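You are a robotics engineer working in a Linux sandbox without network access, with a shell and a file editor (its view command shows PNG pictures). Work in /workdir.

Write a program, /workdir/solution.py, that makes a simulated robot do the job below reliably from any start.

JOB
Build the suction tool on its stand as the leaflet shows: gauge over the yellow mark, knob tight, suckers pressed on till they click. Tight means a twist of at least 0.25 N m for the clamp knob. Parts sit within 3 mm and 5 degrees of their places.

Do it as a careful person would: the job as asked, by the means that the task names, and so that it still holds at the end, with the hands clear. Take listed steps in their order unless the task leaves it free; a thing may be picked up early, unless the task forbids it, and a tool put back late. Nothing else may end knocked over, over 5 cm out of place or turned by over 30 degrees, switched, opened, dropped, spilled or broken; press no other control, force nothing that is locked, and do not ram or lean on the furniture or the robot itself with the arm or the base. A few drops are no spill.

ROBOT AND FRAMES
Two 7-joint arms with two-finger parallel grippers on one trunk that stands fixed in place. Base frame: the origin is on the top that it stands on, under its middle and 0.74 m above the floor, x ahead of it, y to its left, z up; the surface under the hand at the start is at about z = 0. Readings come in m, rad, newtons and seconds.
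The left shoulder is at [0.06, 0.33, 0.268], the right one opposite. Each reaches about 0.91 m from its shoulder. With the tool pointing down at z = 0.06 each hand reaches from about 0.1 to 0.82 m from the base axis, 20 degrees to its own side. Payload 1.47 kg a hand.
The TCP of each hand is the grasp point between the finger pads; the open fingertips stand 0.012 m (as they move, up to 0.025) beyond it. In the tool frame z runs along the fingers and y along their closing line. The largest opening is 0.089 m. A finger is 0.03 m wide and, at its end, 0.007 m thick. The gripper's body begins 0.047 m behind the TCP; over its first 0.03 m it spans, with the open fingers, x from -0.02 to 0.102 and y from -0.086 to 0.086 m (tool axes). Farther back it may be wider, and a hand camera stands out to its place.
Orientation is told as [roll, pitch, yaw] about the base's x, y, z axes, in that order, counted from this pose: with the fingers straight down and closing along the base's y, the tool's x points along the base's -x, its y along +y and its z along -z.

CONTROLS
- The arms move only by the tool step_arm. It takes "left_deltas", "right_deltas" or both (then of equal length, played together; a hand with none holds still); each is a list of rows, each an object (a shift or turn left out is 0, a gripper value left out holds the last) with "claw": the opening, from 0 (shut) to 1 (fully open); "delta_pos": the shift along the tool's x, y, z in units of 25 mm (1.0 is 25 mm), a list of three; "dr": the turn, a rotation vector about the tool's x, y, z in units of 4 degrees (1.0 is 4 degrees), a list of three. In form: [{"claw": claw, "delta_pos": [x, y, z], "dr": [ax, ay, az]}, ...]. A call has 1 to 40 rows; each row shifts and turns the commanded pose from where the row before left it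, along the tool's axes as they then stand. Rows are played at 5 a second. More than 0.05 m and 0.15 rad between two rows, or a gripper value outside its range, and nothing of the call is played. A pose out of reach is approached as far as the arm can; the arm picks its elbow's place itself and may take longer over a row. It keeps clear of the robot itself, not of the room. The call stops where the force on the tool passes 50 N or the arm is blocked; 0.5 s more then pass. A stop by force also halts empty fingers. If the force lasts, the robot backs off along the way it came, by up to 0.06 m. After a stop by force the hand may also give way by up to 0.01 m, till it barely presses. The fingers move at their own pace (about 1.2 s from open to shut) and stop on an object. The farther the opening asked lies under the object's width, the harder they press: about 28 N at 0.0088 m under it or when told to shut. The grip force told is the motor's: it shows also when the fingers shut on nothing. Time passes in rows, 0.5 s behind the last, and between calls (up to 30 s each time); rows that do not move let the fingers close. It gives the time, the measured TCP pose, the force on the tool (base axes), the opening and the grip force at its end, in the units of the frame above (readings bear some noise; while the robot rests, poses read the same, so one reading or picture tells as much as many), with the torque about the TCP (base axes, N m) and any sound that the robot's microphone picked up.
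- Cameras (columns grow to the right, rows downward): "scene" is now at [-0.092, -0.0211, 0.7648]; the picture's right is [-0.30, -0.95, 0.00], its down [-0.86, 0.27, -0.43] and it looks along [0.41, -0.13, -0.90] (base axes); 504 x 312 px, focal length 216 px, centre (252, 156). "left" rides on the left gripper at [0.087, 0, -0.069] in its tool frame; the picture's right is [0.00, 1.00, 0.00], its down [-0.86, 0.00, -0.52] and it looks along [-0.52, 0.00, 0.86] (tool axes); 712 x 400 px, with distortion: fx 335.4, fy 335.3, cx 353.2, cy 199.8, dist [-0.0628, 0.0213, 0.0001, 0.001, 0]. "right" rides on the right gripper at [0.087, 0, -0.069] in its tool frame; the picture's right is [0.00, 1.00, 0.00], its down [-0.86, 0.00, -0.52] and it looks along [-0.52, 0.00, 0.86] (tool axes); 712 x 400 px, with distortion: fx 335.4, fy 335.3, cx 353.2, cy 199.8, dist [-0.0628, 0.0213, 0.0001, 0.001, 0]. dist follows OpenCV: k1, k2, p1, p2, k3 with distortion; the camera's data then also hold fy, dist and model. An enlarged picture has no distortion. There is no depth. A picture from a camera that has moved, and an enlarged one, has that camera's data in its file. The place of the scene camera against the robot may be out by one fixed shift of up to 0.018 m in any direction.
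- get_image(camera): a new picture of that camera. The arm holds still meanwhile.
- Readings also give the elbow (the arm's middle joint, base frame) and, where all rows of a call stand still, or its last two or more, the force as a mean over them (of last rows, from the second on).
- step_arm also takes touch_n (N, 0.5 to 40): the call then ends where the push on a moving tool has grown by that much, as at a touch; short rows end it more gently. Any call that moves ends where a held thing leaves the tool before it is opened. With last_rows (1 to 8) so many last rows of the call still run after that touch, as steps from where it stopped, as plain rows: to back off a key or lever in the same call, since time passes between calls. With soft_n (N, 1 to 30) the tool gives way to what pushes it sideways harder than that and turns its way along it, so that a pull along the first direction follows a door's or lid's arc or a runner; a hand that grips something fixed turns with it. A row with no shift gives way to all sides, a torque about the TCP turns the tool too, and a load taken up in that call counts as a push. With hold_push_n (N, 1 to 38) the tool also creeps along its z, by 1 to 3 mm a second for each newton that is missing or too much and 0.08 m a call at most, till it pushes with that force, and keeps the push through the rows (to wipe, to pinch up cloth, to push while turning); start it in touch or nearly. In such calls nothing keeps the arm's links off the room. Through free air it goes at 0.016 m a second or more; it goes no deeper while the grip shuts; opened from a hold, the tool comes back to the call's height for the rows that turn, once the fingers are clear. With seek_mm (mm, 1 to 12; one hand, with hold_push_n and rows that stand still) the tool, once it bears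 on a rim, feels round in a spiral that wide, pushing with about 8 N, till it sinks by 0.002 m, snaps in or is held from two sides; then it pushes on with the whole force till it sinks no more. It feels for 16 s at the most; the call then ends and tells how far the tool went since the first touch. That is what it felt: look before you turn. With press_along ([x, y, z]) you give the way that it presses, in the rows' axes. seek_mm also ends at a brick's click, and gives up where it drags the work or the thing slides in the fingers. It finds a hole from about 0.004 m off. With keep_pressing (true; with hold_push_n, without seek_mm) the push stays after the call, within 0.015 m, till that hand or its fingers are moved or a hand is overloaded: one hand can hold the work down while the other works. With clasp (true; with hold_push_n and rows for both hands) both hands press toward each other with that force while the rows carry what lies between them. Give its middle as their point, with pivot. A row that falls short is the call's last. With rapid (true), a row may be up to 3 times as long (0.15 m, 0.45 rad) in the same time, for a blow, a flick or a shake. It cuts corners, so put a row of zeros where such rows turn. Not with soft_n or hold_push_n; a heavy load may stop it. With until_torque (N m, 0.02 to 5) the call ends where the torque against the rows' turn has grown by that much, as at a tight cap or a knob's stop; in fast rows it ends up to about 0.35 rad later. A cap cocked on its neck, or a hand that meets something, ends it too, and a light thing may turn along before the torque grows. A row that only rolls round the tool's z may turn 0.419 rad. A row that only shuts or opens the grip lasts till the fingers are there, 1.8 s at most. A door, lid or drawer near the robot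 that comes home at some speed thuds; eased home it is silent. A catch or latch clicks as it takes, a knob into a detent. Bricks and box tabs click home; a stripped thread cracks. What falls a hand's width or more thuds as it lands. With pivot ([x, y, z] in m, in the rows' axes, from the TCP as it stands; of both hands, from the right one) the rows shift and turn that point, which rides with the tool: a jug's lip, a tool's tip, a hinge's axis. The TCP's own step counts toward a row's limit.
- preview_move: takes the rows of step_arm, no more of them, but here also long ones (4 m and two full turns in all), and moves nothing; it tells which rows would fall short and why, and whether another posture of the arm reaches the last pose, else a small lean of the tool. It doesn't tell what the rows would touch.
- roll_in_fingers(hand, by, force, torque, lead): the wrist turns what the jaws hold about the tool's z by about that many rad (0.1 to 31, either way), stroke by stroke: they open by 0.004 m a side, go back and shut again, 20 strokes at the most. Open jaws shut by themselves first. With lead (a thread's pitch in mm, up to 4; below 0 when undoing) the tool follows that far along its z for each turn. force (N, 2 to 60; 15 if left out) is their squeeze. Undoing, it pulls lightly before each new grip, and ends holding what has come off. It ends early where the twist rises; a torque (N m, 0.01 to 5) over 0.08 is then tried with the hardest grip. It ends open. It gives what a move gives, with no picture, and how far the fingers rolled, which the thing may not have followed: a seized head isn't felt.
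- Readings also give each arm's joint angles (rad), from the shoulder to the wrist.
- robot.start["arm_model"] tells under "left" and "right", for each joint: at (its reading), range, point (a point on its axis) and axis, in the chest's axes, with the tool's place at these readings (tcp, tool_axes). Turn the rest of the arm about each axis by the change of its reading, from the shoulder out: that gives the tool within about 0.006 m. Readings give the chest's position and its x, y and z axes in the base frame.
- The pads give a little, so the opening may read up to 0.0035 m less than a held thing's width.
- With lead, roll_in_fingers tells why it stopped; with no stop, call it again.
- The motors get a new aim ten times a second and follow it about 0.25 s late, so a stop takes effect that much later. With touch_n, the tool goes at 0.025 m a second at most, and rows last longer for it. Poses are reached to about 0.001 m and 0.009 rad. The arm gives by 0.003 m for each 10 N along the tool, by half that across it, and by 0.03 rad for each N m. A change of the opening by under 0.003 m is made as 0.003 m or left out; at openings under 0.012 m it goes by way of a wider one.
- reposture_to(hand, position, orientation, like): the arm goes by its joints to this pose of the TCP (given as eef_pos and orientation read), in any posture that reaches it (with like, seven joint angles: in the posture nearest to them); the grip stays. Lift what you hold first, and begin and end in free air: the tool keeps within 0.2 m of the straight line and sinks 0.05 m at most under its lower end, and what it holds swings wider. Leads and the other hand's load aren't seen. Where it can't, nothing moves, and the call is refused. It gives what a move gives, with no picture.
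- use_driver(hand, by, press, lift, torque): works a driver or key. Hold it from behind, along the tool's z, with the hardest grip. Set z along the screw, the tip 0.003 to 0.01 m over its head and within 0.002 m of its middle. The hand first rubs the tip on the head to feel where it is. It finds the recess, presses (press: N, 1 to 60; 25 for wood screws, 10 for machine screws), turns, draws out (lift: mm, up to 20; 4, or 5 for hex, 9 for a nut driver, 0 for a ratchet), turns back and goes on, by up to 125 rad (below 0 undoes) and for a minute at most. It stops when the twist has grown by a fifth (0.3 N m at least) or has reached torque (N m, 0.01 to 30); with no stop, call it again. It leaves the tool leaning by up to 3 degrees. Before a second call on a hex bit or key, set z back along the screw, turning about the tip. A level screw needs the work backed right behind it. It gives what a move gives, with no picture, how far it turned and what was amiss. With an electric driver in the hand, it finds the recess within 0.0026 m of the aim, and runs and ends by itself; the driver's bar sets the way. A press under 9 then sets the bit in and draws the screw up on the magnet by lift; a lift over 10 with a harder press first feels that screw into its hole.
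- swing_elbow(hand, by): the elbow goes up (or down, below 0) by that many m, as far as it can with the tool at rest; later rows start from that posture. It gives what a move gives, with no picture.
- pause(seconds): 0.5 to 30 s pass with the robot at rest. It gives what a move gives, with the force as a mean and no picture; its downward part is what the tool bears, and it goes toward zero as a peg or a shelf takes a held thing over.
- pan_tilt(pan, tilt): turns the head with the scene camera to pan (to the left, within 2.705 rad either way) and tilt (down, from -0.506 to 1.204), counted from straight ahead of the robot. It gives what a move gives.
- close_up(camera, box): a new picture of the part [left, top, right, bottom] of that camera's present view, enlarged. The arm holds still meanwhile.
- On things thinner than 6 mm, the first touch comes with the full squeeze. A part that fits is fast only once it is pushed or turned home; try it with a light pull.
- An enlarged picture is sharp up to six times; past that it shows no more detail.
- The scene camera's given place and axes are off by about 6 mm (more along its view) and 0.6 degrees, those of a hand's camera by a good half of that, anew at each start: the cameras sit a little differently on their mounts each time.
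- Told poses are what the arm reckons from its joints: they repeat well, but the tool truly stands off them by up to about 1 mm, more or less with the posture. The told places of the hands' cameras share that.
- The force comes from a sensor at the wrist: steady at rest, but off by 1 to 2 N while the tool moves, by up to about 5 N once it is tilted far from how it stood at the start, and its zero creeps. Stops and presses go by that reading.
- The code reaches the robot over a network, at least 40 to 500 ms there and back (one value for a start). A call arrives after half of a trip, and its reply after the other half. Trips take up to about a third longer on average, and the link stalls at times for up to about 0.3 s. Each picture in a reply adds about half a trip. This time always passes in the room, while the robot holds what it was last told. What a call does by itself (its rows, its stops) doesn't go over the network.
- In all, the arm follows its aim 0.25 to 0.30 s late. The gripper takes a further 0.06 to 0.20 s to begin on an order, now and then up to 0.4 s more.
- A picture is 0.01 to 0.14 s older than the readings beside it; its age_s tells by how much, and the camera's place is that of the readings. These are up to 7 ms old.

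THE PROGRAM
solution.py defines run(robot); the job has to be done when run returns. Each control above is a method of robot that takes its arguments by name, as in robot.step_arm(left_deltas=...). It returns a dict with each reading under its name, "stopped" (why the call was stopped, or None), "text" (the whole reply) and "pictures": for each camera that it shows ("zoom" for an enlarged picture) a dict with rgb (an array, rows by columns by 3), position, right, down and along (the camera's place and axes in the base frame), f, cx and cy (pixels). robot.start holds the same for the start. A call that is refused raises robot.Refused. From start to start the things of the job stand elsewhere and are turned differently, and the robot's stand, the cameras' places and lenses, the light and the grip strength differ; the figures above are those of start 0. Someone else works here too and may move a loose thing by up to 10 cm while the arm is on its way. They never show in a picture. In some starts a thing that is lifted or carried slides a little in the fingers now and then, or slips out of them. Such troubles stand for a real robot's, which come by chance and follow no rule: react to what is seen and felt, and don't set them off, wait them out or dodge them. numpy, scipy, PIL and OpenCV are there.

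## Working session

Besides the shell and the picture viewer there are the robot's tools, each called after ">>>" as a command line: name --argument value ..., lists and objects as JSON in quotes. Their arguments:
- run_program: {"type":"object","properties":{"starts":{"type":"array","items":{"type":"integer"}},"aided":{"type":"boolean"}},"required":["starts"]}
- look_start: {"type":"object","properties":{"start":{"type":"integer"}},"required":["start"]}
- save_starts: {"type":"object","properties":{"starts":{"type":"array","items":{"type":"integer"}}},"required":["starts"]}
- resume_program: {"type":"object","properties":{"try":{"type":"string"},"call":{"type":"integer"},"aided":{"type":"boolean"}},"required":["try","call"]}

Start 0 reads:
time: 0.0
left_eef_pos: [0.462, 0.0173, 0.3587]
left_orientation: [0.002, 0.002, -0.002]
left_force: [0.0, 0.0, 0.0]
left_wrist_torque: [0.0, 0.0, 0.0]
left_width: 0.0887
left_grasp_force: 0.1
left_joint angles: [0.49, 0.119, 0.185, 1.524, -0.023, 1.501, -2.466]
left_elbow: [0.1311, 0.281, 0.5528]
right_eef_pos: [0.4378, -0.482, 0.318]
right_orientation: [0.0, 0.0, 0.0]
right_force: [0.0, 0.0, 0.0]
right_wrist_torque: [0.0, 0.0, 0.0]
right_width: 0.0887
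right_grasp_force: 0.1
right_joint angles: [-1.332, -0.374, 0.798, 2.03, 0.269, 1.386, 2.52]
right_elbow: [0.0791, -0.251, 0.5541]
chest position: [-0.0001, 0.0, 0.268]
chest axes: [[1.0, -0.0002, 0.0], [0.0002, 1.0, 0.0], [0.0, 0.0, 1.0]]
head pan, tilt: [-0.302, 1.129]
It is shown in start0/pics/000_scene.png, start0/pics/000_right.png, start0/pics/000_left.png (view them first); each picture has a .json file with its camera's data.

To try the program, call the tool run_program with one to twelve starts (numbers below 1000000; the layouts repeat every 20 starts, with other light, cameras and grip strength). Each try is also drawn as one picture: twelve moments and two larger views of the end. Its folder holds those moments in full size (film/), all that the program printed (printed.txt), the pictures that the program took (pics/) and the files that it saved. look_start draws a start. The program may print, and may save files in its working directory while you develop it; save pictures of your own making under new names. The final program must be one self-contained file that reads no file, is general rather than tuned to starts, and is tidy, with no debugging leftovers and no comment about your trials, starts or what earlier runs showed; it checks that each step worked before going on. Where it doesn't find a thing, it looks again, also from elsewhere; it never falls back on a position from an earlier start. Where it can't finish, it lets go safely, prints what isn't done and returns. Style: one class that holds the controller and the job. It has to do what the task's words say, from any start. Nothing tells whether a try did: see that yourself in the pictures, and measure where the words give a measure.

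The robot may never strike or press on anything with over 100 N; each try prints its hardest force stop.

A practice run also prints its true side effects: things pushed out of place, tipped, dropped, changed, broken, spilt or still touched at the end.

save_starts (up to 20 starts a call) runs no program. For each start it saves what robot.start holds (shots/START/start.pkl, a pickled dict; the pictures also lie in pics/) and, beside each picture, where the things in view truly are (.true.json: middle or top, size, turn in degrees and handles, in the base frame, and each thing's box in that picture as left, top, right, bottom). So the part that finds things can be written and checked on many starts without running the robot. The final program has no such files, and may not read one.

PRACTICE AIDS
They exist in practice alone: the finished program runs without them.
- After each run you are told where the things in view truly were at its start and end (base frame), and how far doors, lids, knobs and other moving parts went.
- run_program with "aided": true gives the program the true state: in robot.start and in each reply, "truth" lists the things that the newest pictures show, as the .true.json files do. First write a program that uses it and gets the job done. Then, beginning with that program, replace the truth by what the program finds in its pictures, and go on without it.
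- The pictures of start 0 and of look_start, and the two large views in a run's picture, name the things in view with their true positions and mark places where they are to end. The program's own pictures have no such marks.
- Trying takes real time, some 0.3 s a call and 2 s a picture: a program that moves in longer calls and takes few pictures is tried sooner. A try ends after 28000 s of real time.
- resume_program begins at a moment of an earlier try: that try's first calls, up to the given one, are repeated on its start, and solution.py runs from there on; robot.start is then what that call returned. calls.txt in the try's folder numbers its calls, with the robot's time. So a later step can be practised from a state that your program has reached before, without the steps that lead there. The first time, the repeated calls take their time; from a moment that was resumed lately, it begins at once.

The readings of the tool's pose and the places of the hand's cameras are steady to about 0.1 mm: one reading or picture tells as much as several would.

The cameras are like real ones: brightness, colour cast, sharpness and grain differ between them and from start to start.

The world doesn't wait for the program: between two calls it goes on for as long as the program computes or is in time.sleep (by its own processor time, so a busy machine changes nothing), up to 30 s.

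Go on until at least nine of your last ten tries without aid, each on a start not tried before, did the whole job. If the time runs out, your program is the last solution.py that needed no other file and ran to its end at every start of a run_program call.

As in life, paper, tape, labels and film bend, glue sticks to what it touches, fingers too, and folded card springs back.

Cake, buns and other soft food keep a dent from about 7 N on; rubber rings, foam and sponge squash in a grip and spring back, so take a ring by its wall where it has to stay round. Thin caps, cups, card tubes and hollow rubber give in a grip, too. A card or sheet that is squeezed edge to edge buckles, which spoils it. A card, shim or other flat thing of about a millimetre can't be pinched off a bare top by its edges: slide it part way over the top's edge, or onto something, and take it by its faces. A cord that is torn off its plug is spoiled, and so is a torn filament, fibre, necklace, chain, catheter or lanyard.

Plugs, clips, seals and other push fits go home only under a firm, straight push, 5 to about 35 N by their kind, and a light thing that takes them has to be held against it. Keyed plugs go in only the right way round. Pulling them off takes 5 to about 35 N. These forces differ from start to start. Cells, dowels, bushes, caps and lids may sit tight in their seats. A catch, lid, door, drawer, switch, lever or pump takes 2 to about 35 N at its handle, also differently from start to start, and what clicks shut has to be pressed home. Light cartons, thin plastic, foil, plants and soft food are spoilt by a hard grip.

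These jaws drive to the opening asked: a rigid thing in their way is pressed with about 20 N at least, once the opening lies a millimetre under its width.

```bash
cd /workdir; ls -laR . | head -60; cat start0/pics/*.json; nproc; python3 -c "import cv2, scipy, numpy; print(cv2.__version__, scipy.__version__, numpy.__version__)"
```

```text
.:
total 16
drwxr-xr-x  4 agent agent 4096 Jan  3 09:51 .
drwxr-xr-x 22 root  root  4096 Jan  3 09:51 ..
drwxr-xr-x  2 agent agent 4096 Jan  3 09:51 pics
drwxr-xr-x  3 agent agent 4096 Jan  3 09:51 start0

./pics:
total 8
drwxr-xr-x 2 agent agent 4096 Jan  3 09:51 .
drwxr-xr-x 4 agent agent 4096 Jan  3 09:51 ..

./start0:
total 12
drwxr-xr-x 3 agent agent 4096 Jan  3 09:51 .
drwxr-xr-x 4 agent agent 4096 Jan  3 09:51 ..
drwxr-xr-x 2 agent agent 4096 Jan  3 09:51 pics

./start0/pics:
total 916
drwxr-xr-x 2 agent agent   4096 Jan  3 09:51 .
drwxr-xr-x 3 agent agent   4096 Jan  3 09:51 ..
-rw-r--r-- 1 agent agent    274 Jan  1  1970 000_left.json
-rw-r--r-- 1 agent agent 384492 Jan  1  1970 000_left.png
-rw-r--r-- 1 agent agent    273 Jan  1  1970 000_right.json
-rw-r--r-- 1 agent agent 328169 Jan  1  1970 000_right.png
-rw-r--r-- 1 agent agent    200 Jan  1  1970 000_scene.json
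-rw-r--r-- 1 agent agent 200231 Jan  1  1970 000_scene.png
{"position": [0.3751, 0.0171, 0.4283], "right": [0.0028, 1.0, -0.0004], "down": [0.8565, -0.0021, 0.5161], "along": [0.5161, -0.0018, -0.8565], "f": 335.4, "cx": 353.2, "cy": 199.8, "fy": 335.3, "dist": [-0.0628, 0.0213, 0.0001, 0.001, 0], "model": "radial", "age_s": 0.033}{"position": [0.3504, -0.482, 0.3875], "right": [0.0006, 1.0, -0.0012], "down": [0.8562, 0.0002, 0.5166], "along": [0.5166, -0.0013, -0.8562], "f": 335.4, "cx": 353.2, "cy": 199.8, "fy": 335.3, "dist": [-0.0628, 0.0213, 0.0001, 0.001, 0], "model": "radial", "age_s": 0.045}{"position": [-0.092, -0.0211, 0.7648], "right": [-0.2977, -0.9547, 0.0], "down": [-0.8632, 0.2692, -0.4272], "along": [0.4078, -0.1272, -0.9042], "f": 216.0, "cx": 252.0, "cy": 156.0, "age_s": 0.049}2
4.12.0 1.16.1 2.3.5
```

View /workdir/start0/pics/000_scene.png

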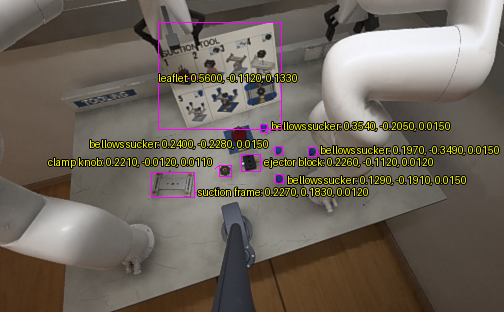

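View /workdir/start0/pics/000_right.png

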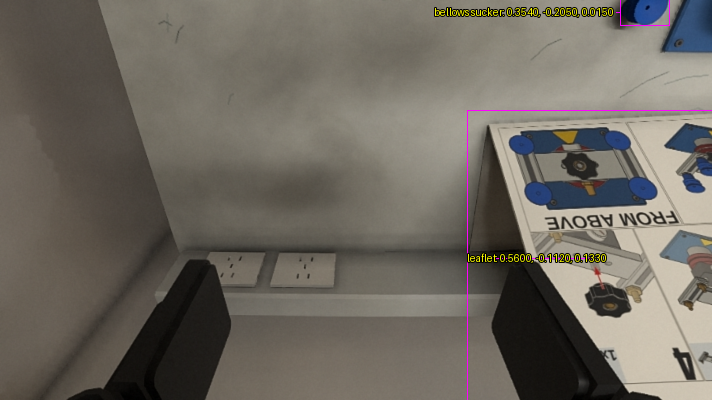

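View /workdir/start0/pics/000_left.png

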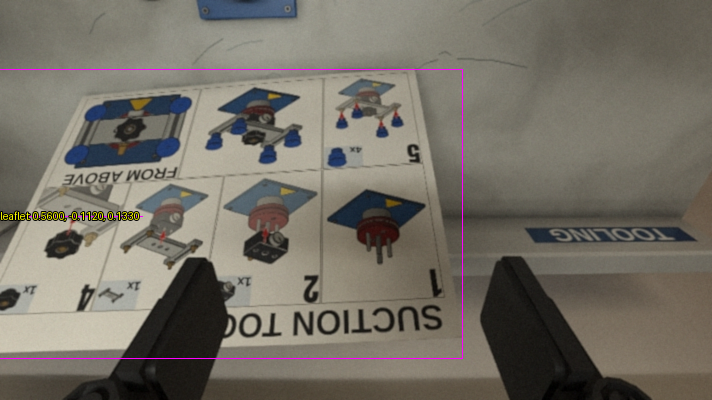

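>>> save_starts --starts '[0,1,2,3,4,5,6,7,8,9,10,11,12,13,14,15,16,17,18,19]'

```text
shots/0: start.pkl, pics/000_scene.true.json, pics/000_right.true.json, pics/000_left.true.json
shots/1: start.pkl, pics/000_scene.true.json, pics/000_right.true.json, pics/000_left.true.json
shots/2: start.pkl, pics/000_scene.true.json, pics/000_right.true.json, pics/000_left.true.json
shots/3: start.pkl, pics/000_scene.true.json, pics/000_right.true.json, pics/000_left.true.json
shots/4: start.pkl, pics/000_scene.true.json, pics/000_right.true.json, pics/000_left.true.json
shots/5: start.pkl, pics/000_scene.true.json, pics/000_right.true.json, pics/000_left.true.json
shots/6: start.pkl, pics/000_scene.true.json, pics/000_right.true.json, pics/000_left.true.json
shots/7: start.pkl, pics/000_scene.true.json, pics/000_right.true.json, pics/000_left.true.json
shots/8: start.pkl, pics/000_scene.true.json, pics/000_right.true.json, pics/000_left.true.json
shots/9: start.pkl, pics/000_scene.true.json, pics/000_right.true.json, pics/000_left.true.json
shots/10: start.pkl, pics/000_scene.true.json, pics/000_right.true.json, pics/000_left.true.json
shots/11: start.pkl, pics/000_scene.true.json, pics/000_right.true.json, pics/000_left.true.json
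shots/12: start.pkl, pics/000_scene.true.json, pics/000_right.true.json, pics/000_left.true.json
shots/13: start.pkl, pics/000_scene.true.json, pics/000_right.true.json, pics/000_left.true.json
shots/14: start.pkl, pics/000_scene.true.json, pics/000_right.true.json, pics/000_left.true.json
shots/15: start.pkl, pics/000_scene.true.json, pics/000_right.true.json, pics/000_left.true.json
shots/16: start.pkl, pics/000_scene.true.json, pics/000_right.true.json, pics/000_left.true.json
shots/17: start.pkl, pics/000_scene.true.json, pics/000_right.true.json, pics/000_left.true.json
shots/18: start.pkl, pics/000_scene.true.json, pics/000_right.true.json, pics/000_left.true.json
shots/19: start.pkl, pics/000_scene.true.json, pics/000_right.true.json, pics/000_left.true.json
```

```bash
cd /workdir; ls shots/0 shots/0/pics; cat shots/0/pics/000_scene.true.json; echo; python3 -c "
import pickle
d=pickle.load(open('shots/0/start.pkl','rb'))
for k,v in d.items():
    if k=='pictures':
        for c,p in v.items(): print(c,{a:(b if a!='rgb' else b.shape) for a,b in p.items()})
    else: print(k,repr(v))
"
```

```text
shots/0:
pics
start.pkl

shots/0/pics:
000_left.json
000_left.png
000_left.true.json
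000_right.json
000_right.png
000_right.true.json
000_scene.json
000_scene.png
000_scene.true.json
{"time_s": 0.0, "things": [{"name": "ejector block", "centre": [0.226, -0.112, 0.012], "size": [0.056, 0.072, 0.024], "yaw": 176.0, "tilt": 0, "foot_top_z": [0.0, 0.024], "box": [241, 154, 260, 171]}, {"name": "suction frame", "centre": [0.227, 0.183, 0.012], "size": [0.14, 0.092, 0.024], "yaw": 71.0, "tilt": 0, "foot_top_z": [0.0, 0.024], "box": [151, 172, 194, 197]}, {"name": "clamp knob", "centre": [0.221, -0.012, 0.011], "size": [0.04, 0.04, 0.021], "yaw": -170.0, "tilt": 0, "foot_top_z": [0.0, 0.021], "box": [219, 165, 231, 176]}, {"name": "bellows sucker", "centre": [0.129, -0.191, 0.015], "size": [0.03, 0.03, 0.029], "yaw": 158.0, "tilt": 0, "foot_top_z": [0.0, 0.029], "box": [275, 174, 283, 183]}, {"name": "bellows sucker", "centre": [0.354, -0.205, 0.015], "size": [0.03, 0.03, 0.029], "yaw": -139.0, "tilt": 0, "foot_top_z": [0.0, 0.029], "box": [260, 124, 267, 132]}, {"name": "bellows sucker", "centre": [0.197, -0.349, 0.015], "size": [0.03, 0.03, 0.029], "yaw": -138.0, "tilt": 0, "foot_top_z": [0.0, 0.029], "box": [308, 147, 316, 156]}, {"name": "bellows sucker", "centre": [0.24, -0.228, 0.015], "size": [0.03, 0.03, 0.029], "yaw": 93.0, "tilt": 0, "foot_top_z": [0.0, 0.029], "box": [275, 146, 282, 155]}, {"name": "leaflet", "centre": [0.56, -0.112, 0.133], "size": [0.42, 0.193, 0.265], "yaw": -86.0, "tilt": 0, "foot_top_z": [0.0, 0.265], "box": [158, 22, 281, 129]}]}
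stopped None
text 'time: 0.0\nleft_eef_pos: [0.462, 0.0173, 0.3587]\nleft_orientation: [0.002, 0.002, -0.002]\nleft_force: [0.0, 0.0, 0.0]\nleft_wrist_torque: [0.0, 0.0, 0.0]\nleft_width: 0.0887\nleft_grasp_force: 0.1\nleft_joint angles: [0.49, 0.119, 0.185, 1.524, -0.023, 1.501, -2.466]\nleft_elbow: [0.1311, 0.281, 0.5528]\nright_eef_pos: [0.4378, -0.482, 0.318]\nright_orientation: [0.0, 0.0, 0.0]\nright_force: [0.0, 0.0, 0.0]\nright_wrist_torque: [0.0, 0.0, 0.0]\nright_width: 0.0887\nright_grasp_force: 0.1\nright_joint angles: [-1.332, -0.374, 0.798, 2.03, 0.269, 1.386, 2.52]\nright_elbow: [0.0791, -0.251, 0.5541]\nchest position: [-0.0001, 0.0, 0.268]\nchest axes: [[1.0, -0.0002, 0.0], [0.0002, 1.0, 0.0], [0.0, 0.0, 1.0]]\nhead pan, tilt: [-0.302, 1.129]'
time 0.0
left_eef_pos [0.462, 0.0173, 0.3587]
left_orientation [0.002, 0.002, -0.002]
left_force [0.0, 0.0, 0.0]
left_wrist_torque [0.0, 0.0, 0.0]
left_width 0.0887
left_grasp_force 0.1
left_joint angles [0.49, 0.119, 0.185, 1.524, -0.023, 1.501, -2.466]
left_elbow [0.1311, 0.281, 0.5528]
right_eef_pos [0.4378, -0.482, 0.318]
right_orientation [0.0, 0.0, 0.0]
right_force [0.0, 0.0, 0.0]
right_wrist_torque [0.0, 0.0, 0.0]
right_width 0.0887
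right_grasp_force 0.1
right_joint angles [-1.332, -0.374, 0.798, 2.03, 0.269, 1.386, 2.52]
right_elbow [0.0791, -0.251, 0.5541]
chest position [-0.0001, 0.0, 0.268]
chest axes [[1.0, -0.0002, 0.0], [0.0002, 1.0, 0.0], [0.0, 0.0, 1.0]]
head pan, tilt [-0.302, 1.129]
scene {'position': array([-0.092 , -0.0211,  0.7648]), 'right': array([-0.2977, -0.9547,  0.    ]), 'down': array([-0.8632,  0.2692, -0.4272]), 'along': array([ 0.4078, -0.1272, -0.9042]), 'f': 216.0, 'cx': 252.0, 'cy': 156.0, 'age_s': 0.049, 'rgb': (312, 504, 3)}
right {'position': array([ 0.3504, -0.482 ,  0.3875]), 'right': array([ 6.0e-04,  1.0e+00, -1.2e-03]), 'down': array([8.562e-01, 2.000e-04, 5.166e-01]), 'along': array([ 0.5166, -0.0013, -0.8562]), 'f': 335.4, 'cx': 353.2, 'cy': 199.8, 'fy': 335.3, 'dist': array([-0.0628,  0.0213,  0.0001,  0.001 ,  0.    ]), 'model': 'radial', 'age_s': 0.045, 'rgb': (400, 712, 3)}
left {'position': array([0.3751, 0.0171, 0.4283]), 'right': array([ 2.8e-03,  1.0e+00, -4.0e-04]), 'down': array([ 0.8565, -0.0021,  0.5161]), 'along': array([ 0.5161, -0.0018, -0.8565]), 'f': 335.4, 'cx': 353.2, 'cy': 199.8, 'fy': 335.3, 'dist': array([-0.0628,  0.0213,  0.0001,  0.001 ,  0.    ]), 'model': 'radial', 'age_s': 0.033, 'rgb': (400, 712, 3)}
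arm_model {'left': {'at': [0.49131, 0.11903, 0.18553, 1.52455, -0.02217, 1.50168, -2.46632], 'range': [[-3.05433, 3.05433], [-2.02458, 2.05949], [-3.05433, 3.05433], [-0.05236, 3.15905], [-3.05433, 3.05433], [-1.65806, 3.10669], [-3.05433, 3.05433]], 'point': [[0.06, 0.33, 0.0], [0.06, 0.33, 0.0], [0.0907, 0.3136, 0.291], [0.1313, 0.2809, 0.2848], [0.4029, 0.0647, 0.3379], [0.4029, 0.0647, 0.3379], [0.462, 0.0172, 0.2408]], 'axis': [[0.0, 0.0, -1.0], [0.4718, 0.8817, 0.0], [-0.1047, 0.056, -0.9929], [0.6252, 0.7802, -0.0219], [-0.7775, 0.625, 0.0707], [0.6265, 0.7794, 0.0001], [0.0011, -0.0011, 1.0]], 'slides': [False, False, False, False, False, False, False], 'tcp': [0.4619, 0.0174, 0.091], 'tool_axes': [[-1.0, 0.0019, 0.0011], [0.0019, 1.0, 0.0011], [-0.0011, 0.0011, -1.0]]}, 'right': {'at': [-1.33221, -0.37315, 0.79692, 2.02947, 0.26843, 1.38649, 2.51991], 'range': [[-3.05433, 3.05433], [-2.02458, 2.05949], [-3.05433, 3.05433], [-0.05236, 3.15905], [-3.05433, 3.05433], [-1.65806, 3.10669], [-3.05433, 3.05433]], 'point': [[0.06, -0.33, 0.0], [0.06, -0.33, 0.0], [0.0348, -0.2262, 0.2729], [0.0793, -0.2505, 0.2862], [0.3762, -0.4378, 0.2967], [0.3762, -0.4378, 0.2967], [0.4379, -0.482, 0.1997]], 'axis': [[0.0, 0.0, 1.0], [0.9717, 0.2364, 0.0], [-0.0862, 0.3542, 0.9312], [0.5217, 0.8123, -0.2607], [0.7992, -0.5722, -0.1838], [0.5822, 0.8131, -0.0001], [-0.0005, 0.0002, -1.0]], 'slides': [False, False, False, False, False, False, False], 'tcp': [0.4379, -0.482, 0.0499], 'tool_axes': [[-1.0, -0.0003, 0.0005], [-0.0003, 1.0, 0.0002], [-0.0005, 0.0002, -1.0]]}}
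```

```bash
cd /workdir; mkdir -p dev; python3 -c "
from PIL import Image
for part in range(2):
    W=Image.new('RGB',(504*3,312*4))
    for i in range(10):
        im=Image.open(f'shots/{part*10+i}/pics/000_scene.png'); W.paste(im,((i%3)*504,(i//3)*312))
    W.save(f'dev/scenes{part}.png')
"
```

```text
(no output)
```

View /workdir/dev/scenes0.png

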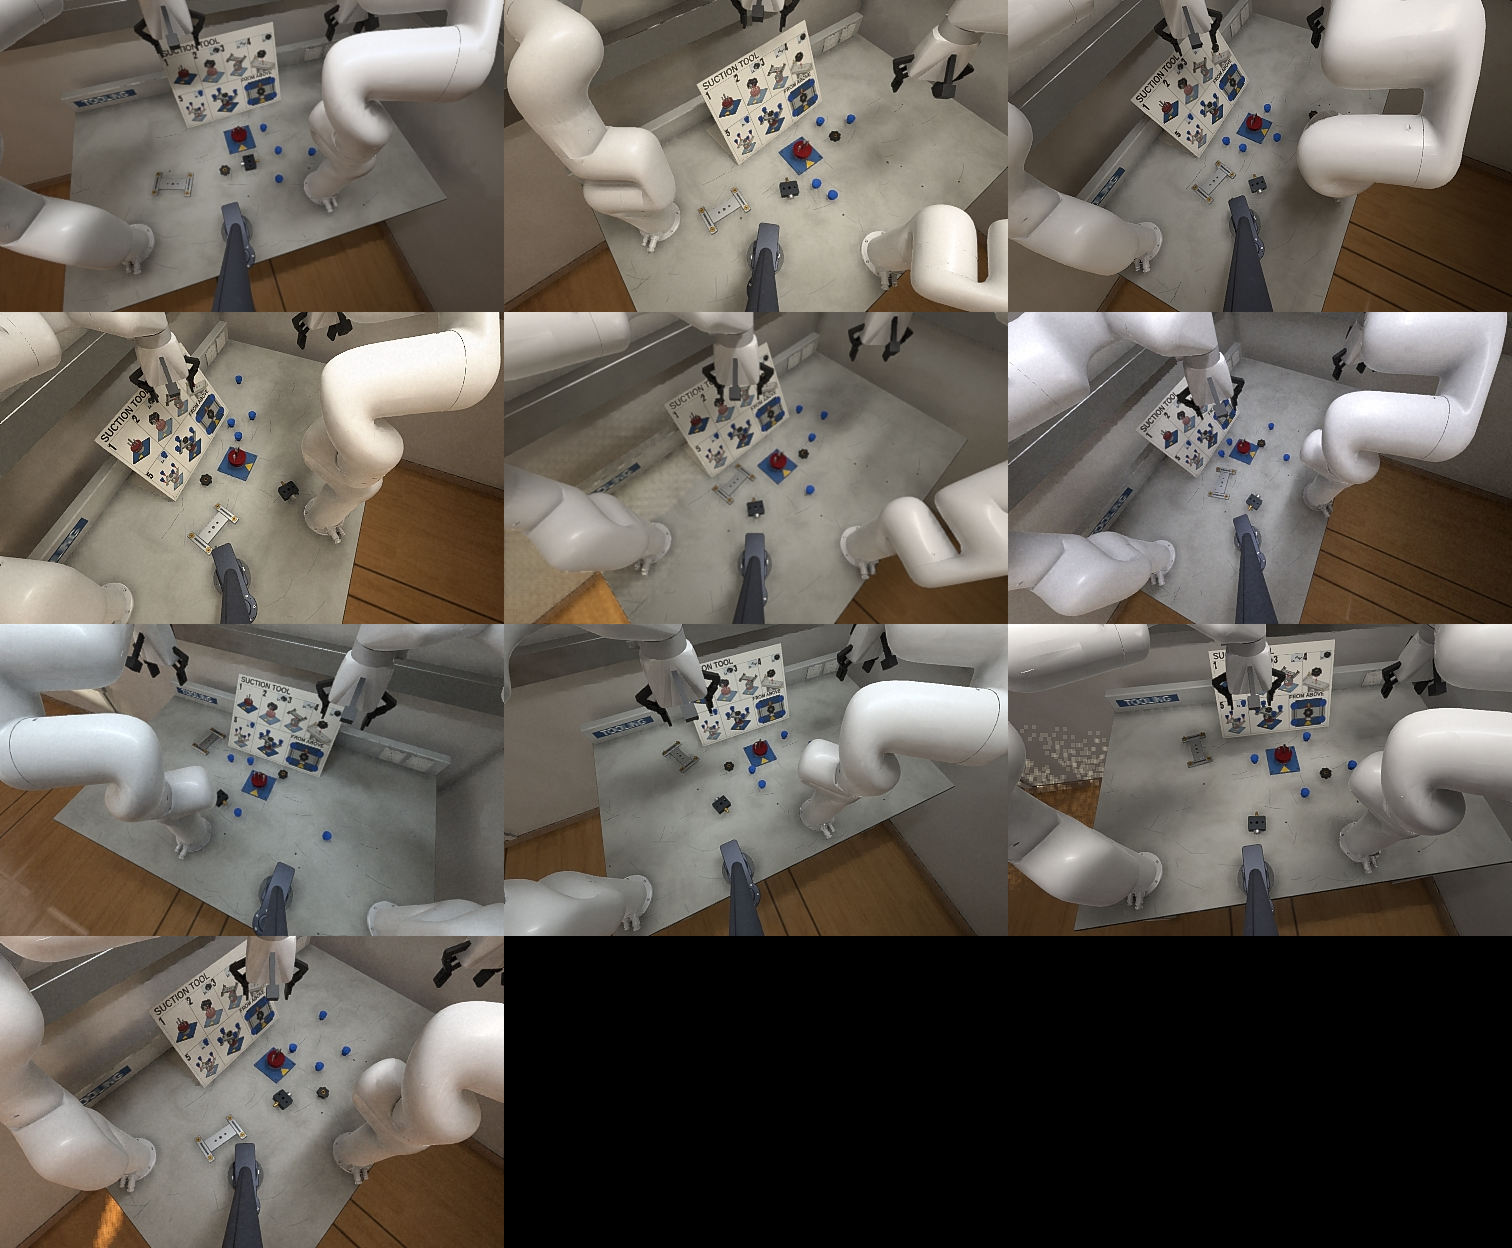

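```bash
cd /workdir; python3 -c "
import json,pickle
for s in range(20):
    d=pickle.load(open(f'shots/{s}/start.pkl','rb'))
    t=json.load(open(f'shots/{s}/pics/000_scene.true.json'))['things']
    print(s,'L',d['left_eef_pos'],'R',d['right_eef_pos'],d['head pan, tilt'],d['chest position'])
    print('   ',' | '.join('%s %.3f %.3f %.3f y%d'%(x['name'].split()[-1][:4],*x['centre'],x['yaw']) for x in t))
print([ (x['name'],x['size']) for s in range(0,20,5) for x in json.load(open(f'shots/{s}/pics/000_scene.true.json'))['things']])
"
```

```text
0 L [0.462, 0.0173, 0.3587] R [0.4378, -0.482, 0.318] [-0.302, 1.129] [-0.0001, 0.0, 0.268]
    bloc 0.226 -0.112 0.012 y176 | fram 0.227 0.183 0.012 y71 | knob 0.221 -0.012 0.011 y-170 | suck 0.129 -0.191 0.015 y158 | suck 0.354 -0.205 0.015 y-139 | suck 0.197 -0.349 0.015 y-138 | suck 0.240 -0.228 0.015 y93 | leaf 0.560 -0.112 0.133 y-86
1 L [0.5273, 0.0831, 0.354] R [0.4154, -0.3168, 0.2946] [0.154, 1.075] [-0.0, 0.0001, 0.268]
    bloc 0.217 -0.048 0.012 y-73 | fram 0.120 0.143 0.012 y-48 | knob 0.434 -0.191 0.011 y-152 | suck 0.240 -0.132 0.015 y-44 | suck 0.488 -0.137 0.015 y-150 | suck 0.210 -0.183 0.015 y172 | suck 0.514 -0.247 0.015 y10 | leaf 0.500 0.064 0.133 y-40
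2 L [0.4614, -0.0248, 0.3317] R [0.3418, -0.3773, 0.3537] [-0.333, 1.154] [0.0, 0.0001, 0.2679]
    bloc 0.121 -0.082 0.012 y-91 | fram 0.182 0.061 0.012 y-59 | knob 0.317 -0.393 0.011 y-180 | suck 0.409 -0.226 0.015 y159 | suck 0.317 -0.025 0.015 y78 | suck 0.268 -0.076 0.015 y-81 | suck 0.268 -0.213 0.015 y-97 | leaf 0.506 0.011 0.133 y-45
3 L [0.4624, -0.0237, 0.2862] R [0.4518, -0.4459, 0.3339] [-0.394, 1.061] [0.0002, -0.0, 0.2679]
    bloc 0.182 -0.262 0.012 y-82 | fram 0.158 0.004 0.012 y-60 | knob 0.321 -0.024 0.011 y-64 | suck 0.444 -0.190 0.015 y-44 | suck 0.515 -0.188 0.015 y109 | suck 0.517 -0.276 0.015 y-62 | suck 0.726 -0.302 0.015 y2 | leaf 0.506 0.011 0.133 y-45
4 L [0.3891, 0.0449, 0.3194] R [0.5495, -0.3302, 0.3195] [0.017, 1.065] [-0.0001, -0.0, 0.268]
    bloc 0.180 0.001 0.012 y-79 | fram 0.272 0.079 0.012 y-40 | knob 0.395 -0.178 0.011 y-176 | suck 0.584 -0.278 0.015 y127 | suck 0.468 -0.216 0.015 y-47 | suck 0.616 -0.176 0.015 y43 | suck 0.243 -0.187 0.015 y-22 | leaf 0.506 0.082 0.133 y-45
5 L [0.3173, -0.0419, 0.3678] R [0.3517, -0.5108, 0.3361] [-0.368, 1.107] [-0.0001, -0.0, 0.2679]
    bloc 0.128 -0.068 0.012 y35 | fram 0.263 0.028 0.012 y-31 | knob 0.388 -0.202 0.011 y-4 | suck 0.448 -0.062 0.015 y149 | suck 0.462 -0.284 0.015 y-101 | suck 0.397 -0.009 0.015 y-120 | suck 0.270 -0.280 0.015 y124 | leaf 0.541 0.046 0.133 y-45
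6 L [0.3575, 0.4981, 0.3893] R [0.3917, 0.0011, 0.3844] [0.422, 1.021] [-0.0001, 0.0, 0.2679]
    bloc 0.217 0.309 0.012 y162 | fram 0.460 0.502 0.012 y168 | knob 0.419 0.128 0.011 y-81 | suck 0.190 0.220 0.015 y129 | suck 0.403 0.359 0.015 y-83 | suck 0.423 0.276 0.015 y110 | suck 0.238 -0.097 0.015 y174 | leaf 0.566 0.200 0.133 y-90
7 L [0.319, -0.0288, 0.3895] R [0.3468, -0.5389, 0.3332] [-0.414, 1.079] [-0.0001, -0.0, 0.2678]
    bloc 0.228 -0.025 0.012 y109 | fram 0.508 0.062 0.012 y-156 | knob 0.376 -0.107 0.011 y23 | suck 0.245 -0.194 0.015 y-42 | suck 0.320 -0.184 0.015 y-50 | suck 0.428 -0.384 0.015 y55 | suck 0.334 -0.465 0.015 y107
8 L [0.3891, -0.0431, 0.3056] R [0.3915, -0.4626, 0.2854] [-0.143, 1.086] [0.0, -0.0001, 0.268]
    bloc 0.165 -0.025 0.012 y-96 | fram 0.482 0.160 0.012 y-170 | knob 0.308 -0.288 0.011 y40 | suck 0.400 -0.049 0.015 y122 | suck 0.471 -0.257 0.015 y-55 | suck 0.241 -0.197 0.015 y-33 | suck 0.324 -0.386 0.015 y93 | leaf 0.616 -0.150 0.133 y-90
9 L [0.3866, -0.0621, 0.3264] R [0.3834, -0.5132, 0.3604] [-0.031, 1.126] [0.0, -0.0001, 0.268]
    bloc 0.237 -0.125 0.012 y37 | fram 0.118 0.076 0.012 y125 | knob 0.261 -0.266 0.011 y-7 | suck 0.442 -0.182 0.015 y109 | suck 0.597 -0.318 0.015 y-64 | suck 0.425 -0.376 0.015 y-83 | suck 0.361 -0.268 0.015 y-81 | leaf 0.512 0.067 0.133 y-42
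10 L [0.4629, -0.0079, 0.3639] R [0.4573, -0.4484, 0.3632] [-0.106, 1.059] [-0.0001, 0.0002, 0.268]
    bloc 0.272 -0.148 0.012 y-25 | fram 0.198 0.014 0.012 y42 | knob 0.368 -0.251 0.011 y30 | suck 0.529 -0.231 0.015 y-140 | suck 0.403 -0.197 0.015 y-75 | suck 0.638 -0.255 0.015 y178 | suck 0.612 -0.329 0.015 y146 | leaf 0.510 0.053 0.133 y-41
11 L [0.4619, -0.0299, 0.3532] R [0.3555, -0.5335, 0.3663] [-0.161, 1.028] [-0.0001, -0.0001, 0.2681]
    bloc 0.211 -0.298 0.012 y169 | fram 0.284 -0.078 0.012 y116 | knob 0.359 -0.305 0.011 y-107 | suck 0.451 -0.305 0.015 y-44 | suck 0.604 -0.302 0.015 y121 | suck 0.657 -0.411 0.015 y-167 | suck 0.608 -0.210 0.015 y147 | leaf 0.472 0.019 0.133 y-43
12 L [0.3848, -0.071, 0.3305] R [0.3452, -0.405, 0.3674] [0.019, 1.121] [-0.0001, -0.0001, 0.2679]
    bloc 0.195 -0.154 0.012 y-129 | fram 0.152 0.098 0.012 y-123 | knob 0.476 -0.284 0.011 y-50 | suck 0.594 -0.299 0.015 y-140 | suck 0.450 -0.169 0.015 y-17 | suck 0.551 -0.360 0.015 y-2 | suck 0.365 -0.369 0.015 y0 | leaf 0.506 0.011 0.133 y-45
13 L [0.4623, -0.0104, 0.3638] R [0.3534, -0.4248, 0.3461] [-0.066, 1.121] [0.0, 0.0002, 0.268]
    bloc 0.224 -0.196 0.012 y-141 | fram 0.177 0.057 0.012 y55 | knob 0.549 -0.450 0.011 y-118 | suck 0.462 -0.211 0.015 y68 | suck 0.275 -0.118 0.015 y118 | suck 0.218 -0.079 0.015 y78 | suck 0.516 -0.336 0.015 y-19 | leaf 0.512 -0.009 0.133 y-45
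14 L [0.3856, -0.0638, 0.3018] R [0.3894, -0.4833, 0.2839] [-0.602, 1.093] [-0.0001, -0.0, 0.268]
    bloc 0.208 -0.189 0.012 y16 | fram 0.251 0.047 0.012 y-29 | knob 0.469 -0.247 0.011 y70 | suck 0.566 -0.216 0.015 y40 | suck 0.253 -0.110 0.015 y-143 | suck 0.356 -0.298 0.015 y176 | suck 0.383 -0.395 0.015 y174 | leaf 0.546 0.052 0.133 y-45
15 L [0.4629, -0.0217, 0.2863] R [0.3495, -0.4882, 0.3713] [0.01, 1.178] [-0.0001, -0.0001, 0.268]
    bloc 0.189 -0.038 0.012 y171 | fram 0.181 0.150 0.012 y170 | knob 0.109 -0.237 0.011 y111 | suck 0.367 -0.071 0.015 y58 | suck 0.141 -0.157 0.015 y-90 | suck 0.275 -0.257 0.015 y24 | suck 0.381 -0.288 0.015 y101 | leaf 0.517 -0.139 0.133 y-88
16 L [0.4622, 0.025, 0.3237] R [0.3423, -0.3117, 0.354] [0.0, 1.08] [-0.0001, -0.0001, 0.2679]
    bloc 0.205 -0.127 0.012 y-179 | fram 0.276 0.055 0.012 y-37 | knob 0.438 -0.282 0.011 y-54 | suck 0.390 -0.232 0.015 y-66 | suck 0.416 -0.018 0.015 y-50 | suck 0.552 -0.252 0.015 y134 | suck 0.491 -0.175 0.015 y15 | leaf 0.541 0.047 0.133 y-45
17 L [0.3888, -0.0482, 0.3049] R [0.4584, -0.4378, 0.2842] [-0.33, 1.094] [0.0, 0.0, 0.2681]
    bloc 0.405 -0.194 0.012 y-129 | fram 0.156 0.021 0.012 y148 | knob 0.297 -0.012 0.011 y11 | suck 0.497 -0.216 0.015 y-163 | suck 0.329 -0.339 0.015 y52 | suck 0.395 -0.285 0.015 y-78 | suck 0.602 -0.236 0.015 y-154 | leaf 0.471 0.047 0.133 y-45
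18 L [0.4552, -0.0828, 0.2916] R [0.3112, -0.4122, 0.3767] [-0.002, 1.119] [0.0001, 0.0001, 0.268]
    bloc 0.130 -0.187 0.012 y154 | fram 0.145 0.101 0.012 y101 | knob 0.415 -0.248 0.011 y28 | suck 0.352 -0.309 0.015 y54 | suck 0.400 -0.345 0.015 y-64 | suck 0.636 -0.327 0.015 y153 | suck 0.601 -0.259 0.015 y-49 | leaf 0.485 0.038 0.133 y-46
19 L [0.4624, -0.0217, 0.2852] R [0.3746, -0.4617, 0.3653] [-0.738, 1.121] [-0.0, 0.0, 0.268]
    bloc 0.301 -0.339 0.012 y-17 | fram 0.290 -0.052 0.012 y-41 | knob 0.714 -0.328 0.011 y-130 | suck 0.371 -0.433 0.015 y-1 | suck 0.243 -0.221 0.015 y122 | suck 0.575 -0.299 0.015 y-136 | suck 0.567 -0.459 0.015 y177 | leaf 0.541 -0.024 0.133 y-45
[('ejector block', [0.056, 0.072, 0.024]), ('suction frame', [0.14, 0.092, 0.024]), ('clamp knob', [0.04, 0.04, 0.021]), ('bellows sucker', [0.03, 0.03, 0.029]), ('bellows sucker', [0.03, 0.03, 0.029]), ('bellows sucker', [0.03, 0.03, 0.029]), ('bellows sucker', [0.03, 0.03, 0.029]), ('leaflet', [0.42, 0.193, 0.265]), ('ejector block', [0.056, 0.072, 0.024]), ('suction frame', [0.14, 0.092, 0.024]), ('clamp knob', [0.04, 0.04, 0.021]), ('bellows sucker', [0.03, 0.03, 0.029]), ('bellows sucker', [0.03, 0.03, 0.029]), ('bellows sucker', [0.03, 0.03, 0.029]), ('bellows sucker', [0.03, 0.03, 0.029]), ('leaflet', [0.42, 0.193, 0.265]), ('ejector block', [0.056, 0.072, 0.024]), ('suction frame', [0.14, 0.092, 0.024]), ('clamp knob', [0.04, 0.04, 0.021]), ('bellows sucker', [0.03, 0.03, 0.029]), ('bellows sucker', [0.03, 0.03, 0.029]), ('bellows sucker', [0.03, 0.03, 0.029]), ('bellows sucker', [0.03, 0.03, 0.029]), ('leaflet', [0.42, 0.193, 0.265]), ('ejector block', [0.056, 0.072, 0.024]), ('suction frame', [0.14, 0.092, 0.024]), ('clamp knob', [0.04, 0.04, 0.021]), ('bellows sucker', [0.03, 0.03, 0.029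]), ('bellows sucker', [0.03, 0.03, 0.029]), ('bellows sucker', [0.03, 0.03, 0.029]), ('bellows sucker', [0.03, 0.03, 0.029]), ('leaflet', [0.42, 0.193, 0.265])]
```

View /workdir/dev/scenes1.png

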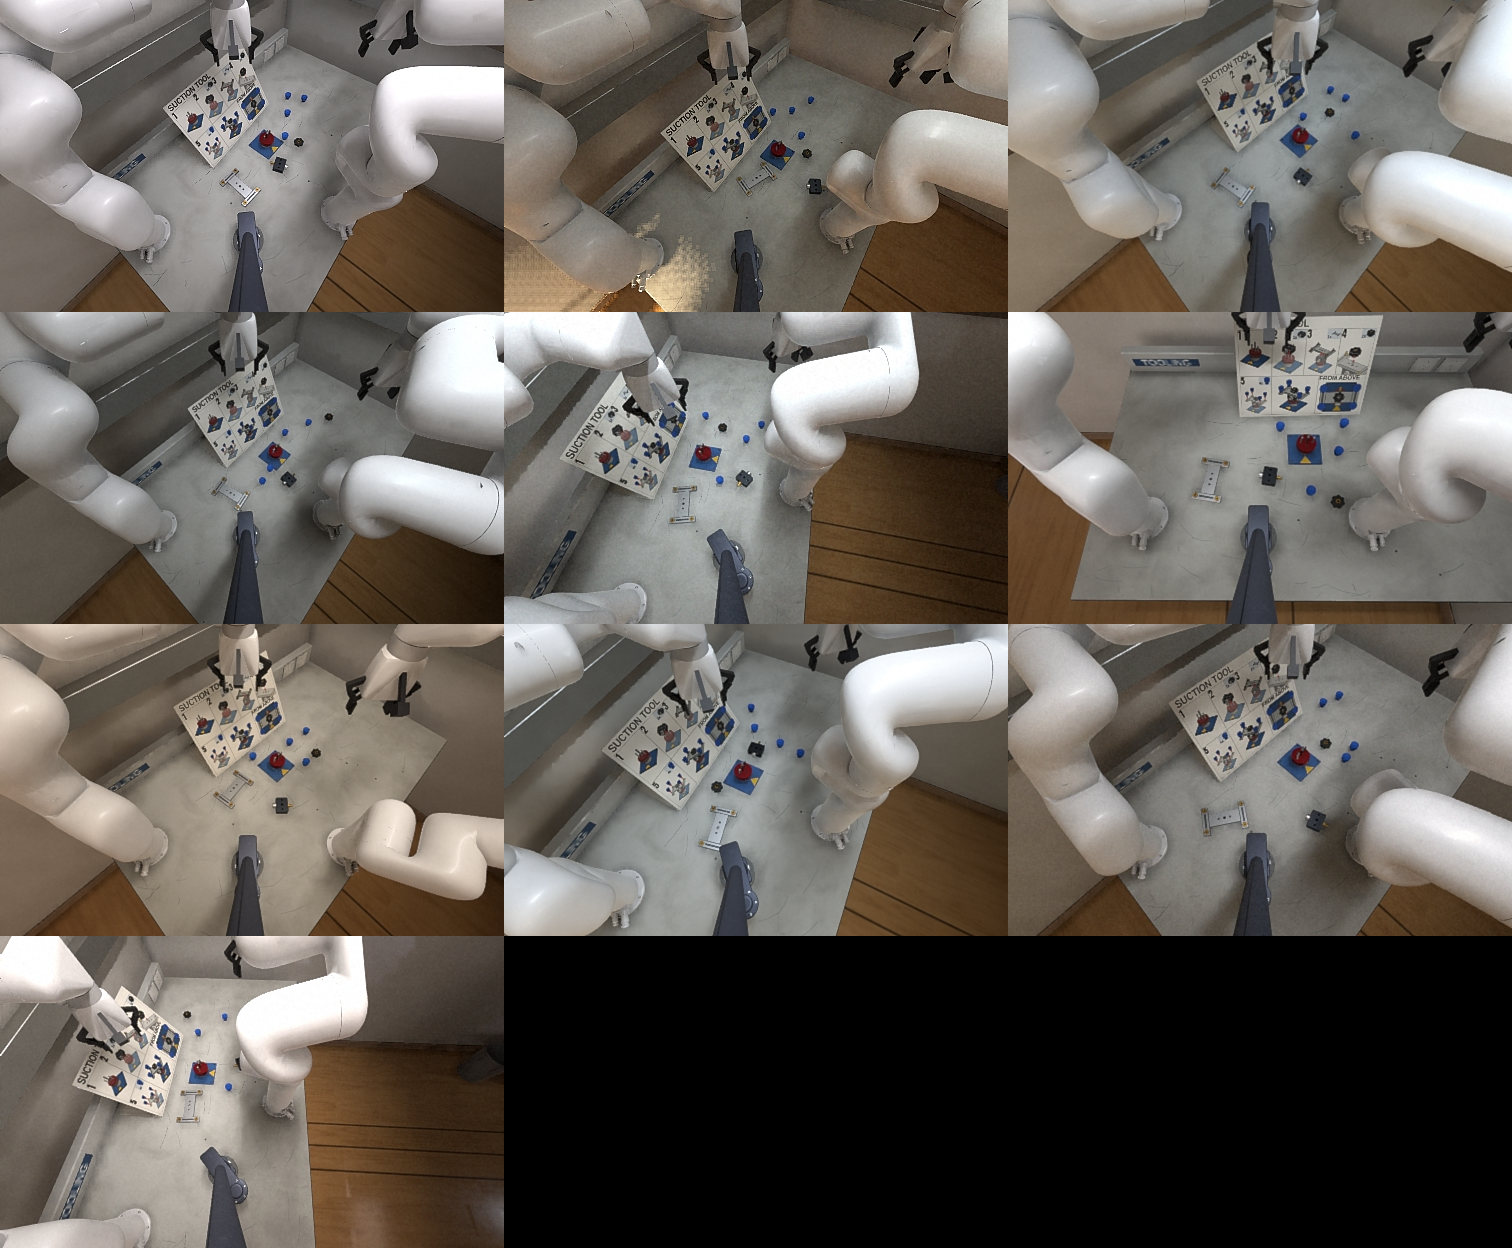

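```bash
cd /workdir; cat > solution.py <<'EOF'
import numpy as np, cv2, json
def proj(p, P):
    d=np.array(P)-p['position']
    z=d@p['along']
    return p['cx']+p['f']*(d@p['right'])/z, p['cy']+p['f']*(d@p['down'])/z
def run(robot):
    print(json.dumps(robot.start.get('truth')))
    sc=robot.start['pictures']['scene']
    for t in robot.start['truth']['things'] if isinstance(robot.start['truth'],dict) else robot.start['truth']:
        if t['name']=='leaflet':
            b=t['box']
            r=robot.close_up(camera='scene',box=b)
            print(r['text'], {k:(v if k!='rgb' else v.shape) for k,v in r['pictures']['zoom'].items()})
    u,v=proj(sc,[0.33,-0.1,0.03])
    r=robot.close_up(camera='scene',box=[int(u-42),int(v-26),int(u+42),int(v+26)])
    print(r['text'], {k:(v if k!='rgb' else v.shape) for k,v in r['pictures']['zoom'].items()})
    for box in ([40,70,240,200],[180,70,440,200],[0,160,240,320],[200,160,460,320]):
        r=robot.close_up(camera='left',box=box)
    print(r['text'], {k:(v if k!='rgb' else v.shape) for k,v in r['pictures']['zoom'].items()})
    r=robot.step_arm(left_deltas=[{'delta_pos':[1,0,0]}]*4)
    print(r['text'], r.keys(), r['pictures'].keys())
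EOF
```

```text
(no output)
```

>>> run_program --starts '[0]' --aided true

```text
start 0: the program crashed; ended at 0 s after 0 calls; force stops 0; side effects: none; picture: runs/002_start0/film.png
truly, at the start (base frame, m): ejector block middle [0.226, -0.112, 0.012], turned 176.0 degrees; suction frame middle [0.227, 0.183, 0.012], turned 71.0 degrees; clamp knob middle [0.221, -0.012, 0.011], turned -170.0 degrees; bellows sucker middle [0.129, -0.191, 0.015], turned 158.0 degrees; bellows sucker middle [0.354, -0.205, 0.015], turned -139.0 degrees; bellows sucker middle [0.197, -0.349, 0.015], turned -138.0 degrees; bellows sucker middle [0.24, -0.228, 0.015], turned 93.0 degrees; leaflet middle [0.56, -0.112, 0.133], turned -86.0 degrees
truly, at the end (base frame, m): ejector block middle [0.226, -0.112, 0.012], turned 176.0 degrees; suction frame middle [0.227, 0.183, 0.012], turned 71.0 degrees; clamp knob middle [0.221, -0.012, 0.011], turned -170.0 degrees; bellows sucker middle [0.129, -0.191, 0.015], turned 158.0 degrees; bellows sucker middle [0.354, -0.205, 0.015], turned -139.0 degrees; bellows sucker middle [0.197, -0.349, 0.015], turned -138.0 degrees; bellows sucker middle [0.24, -0.228, 0.015], turned 93.0 degrees; leaflet middle [0.56, -0.112, 0.133], turned -86.0 degrees
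[{"name": "ejector block", "centre": [0.226, -0.112, 0.012], "size": [0.056, 0.072, 0.024], "yaw": 176.0, "tilt": 0, "foot_top_z": [0.0, 0.024]}, {"name": "suction frame", "centre": [0.227, 0.183, 0.012], "size": [0.14, 0.092, 0.024], "yaw": 71.0, "tilt": 0, "foot_top_z": [0.0, 0.024]}, {"name": "clamp knob", "centre": [0.221, -0.012, 0.011], "size": [0.04, 0.04, 0.021], "yaw": -170.0, "tilt": 0, "foot_top_z": [0.0, 0.021]}, {"name": "bellows sucker", "centre": [0.129, -0.191, 0.015], "size": [0.03, 0.03, 0.029], "yaw": 158.0, "tilt": 0, "foot_top_z": [0.0, 0.029]}, {"name": "bellows sucker", "centre": [0.354, -0.205, 0.015], "size": [0.03, 0.03, 0.029], "yaw": -139.0, "tilt": 0, "foot_top_z": [0.0, 0.029]}, {"name": "bellows sucker", "centre": [0.197, -0.349, 0.015], "size": [0.03, 0.03, 0.029], "yaw": -138.0, "tilt": 0, "foot_top_z": [0.0, 0.029]}, {"name": "bellows sucker", "centre": [0.24, -0.228, 0.015], "size": [0.03, 0.03, 0.029], "yaw": 93.0, "tilt": 0, "foot_top_z": [0.0, 0.029]}, {"name": "leaflet", "centre": [0.56, -0.112, 0.133], "size": [0.42, 0.193, 0.265], "yaw": -86.0, "tilt": 0, "foot_top_z": [0.0, 0.265]}]
Traceback (most recent call last):
  File "solution.py", line 11, in run
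    b=t['box']
      ~^^^^^^^
KeyError: 'box'
```

>>> run_program --starts '[0]' --aided true

```text
start 0: the program ran to its end; ended at 2 s after 7 calls; force stops 0; side effects: none; picture: runs/003_start0/film.png
truly, at the start (base frame, m): ejector block middle [0.226, -0.112, 0.012], turned 176.0 degrees; suction frame middle [0.227, 0.183, 0.012], turned 71.0 degrees; clamp knob middle [0.221, -0.012, 0.011], turned -170.0 degrees; bellows sucker middle [0.129, -0.191, 0.015], turned 158.0 degrees; bellows sucker middle [0.354, -0.205, 0.015], turned -139.0 degrees; bellows sucker middle [0.197, -0.349, 0.015], turned -138.0 degrees; bellows sucker middle [0.24, -0.228, 0.015], turned 93.0 degrees; leaflet middle [0.56, -0.112, 0.133], turned -86.0 degrees
truly, at the end (base frame, m): ejector block middle [0.226, -0.112, 0.012], turned 176.0 degrees; suction frame middle [0.227, 0.183, 0.012], turned 71.0 degrees; clamp knob middle [0.221, -0.012, 0.011], turned -170.0 degrees; bellows sucker middle [0.129, -0.191, 0.015], turned 158.0 degrees; bellows sucker middle [0.354, -0.205, 0.015], turned -139.0 degrees; bellows sucker middle [0.197, -0.349, 0.015], turned -138.0 degrees; bellows sucker middle [0.24, -0.228, 0.015], turned 93.0 degrees; leaflet middle [0.56, -0.112, 0.133], turned -86.0 degrees
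 0.5162, -0.0017, -0.8565]), 'f': 817.6, 'cx': 414.9, 'cy': 98.4, 'age_s': 0.044, 'rgb': (398, 712, 3)}
time: 2.3
left_eef_pos: [0.3616, 0.0174, 0.359]
left_orientation: [0.002, 0.0, -0.002]
left_force: [0.3, -0.2, 0.5]
left_wrist_torque: [0.02, 0.05, 0.0]
left_width: 0.0887
left_grasp_force: 0.1
left_joint angles: [0.538, -0.15, 0.241, 1.822, 0.035, 1.464, -2.37]
left_elbow: [0.0589, 0.3161, 0.5649]
right_eef_pos: [0.4378, -0.482, 0.3179]
right_orientation: [0.0, 0.0, 0.0]
right_force: [0.0, -0.3, 0.2]
right_wrist_torque: [0.04, 0.01, 0.0]
right_width: 0.0887
right_grasp_force: 0.1
right_joint angles: [-1.332, -0.374, 0.796, 2.03, 0.269, 1.388, 2.52]
right_elbow: [0.0791, -0.251, 0.5541]
left joints allow a turn about the tool's z of: [0.698, -5.411]
chest position: [-0.0001, 0.0, 0.268]
chest axes: [[1.0, 0.0, 0.0], [0.0, 1.0, 0.0], [0.0, 0.0, 1.0]]
head pan, tilt: [-0.302, 1.129] dict_keys(['stopped', 'text', 'time', 'left_eef_pos', 'left_orientation', 'left_force', 'left_wrist_torque', 'left_width', 'left_grasp_force', 'left_joint angles', 'left_elbow', 'right_eef_pos', 'right_orientation', 'right_force', 'right_wrist_torque', 'right_width', 'right_grasp_force', 'right_joint angles', 'right_elbow', "left joints allow a turn about the tool's z of", 'chest position', 'chest axes', 'head pan, tilt', 'truth', 'pictures']) dict_keys([]) [{'name': 'ejector block', 'centre': [0.226, -0.112, 0.012], 'size': [0.056, 0.072, 0.024], 'yaw': 176.0, 'tilt': 0, 'foot_top_z': [0.0, 0.024]}, {'name': 'suction frame', 'centre': [0.227, 0.183, 0.012], 'size': [0.14, 0.092, 0.024], 'yaw': 71.0, 'tilt': 0, 'foot_top_z': [0.0, 0.024]}, {'name': 'clamp knob', 'centre': [0.221, -0.012, 0.011], 'size': [0.04, 0.04, 0.021], 'yaw': -170.0, 'tilt': 0, 'foot_top_z': [0.0, 0.021]}, {'name': 'bellows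 sucker', 'centre': [0.129, -0.191, 0.015], 'size': [0.03, 0.03, 0.029], 'yaw': 158.0, 'tilt': 0, 'foot_top_z': [0.0, 0.029]}, {'name': 'bellows sucker', 'centre': [0.354, -0.205, 0.015], 'size': [0.03, 0.03, 0.029], 'yaw': -139.0, 'tilt': 0, 'foot_top_z': [0.0, 0.029]}, {'name': 'bellows sucker', 'centre': [0.197, -0.349, 0.015], 'size': [0.03, 0.03, 0.029], 'yaw': -138.0, 'tilt': 0, 'foot_top_z': [0.0, 0.029]}, {'name': 'bellows sucker', 'centre': [0.24, -0.228, 0.015], 'size': [0.03, 0.03, 0.029], 'yaw': 93.0, 'tilt': 0, 'foot_top_z': [0.0, 0.029]}, {'name': 'leaflet', 'centre': [0.56, -0.112, 0.133], 'size': [0.42, 0.193, 0.265], 'yaw': -86.0, 'tilt': 0, 'foot_top_z': [0.0, 0.265]}]
```

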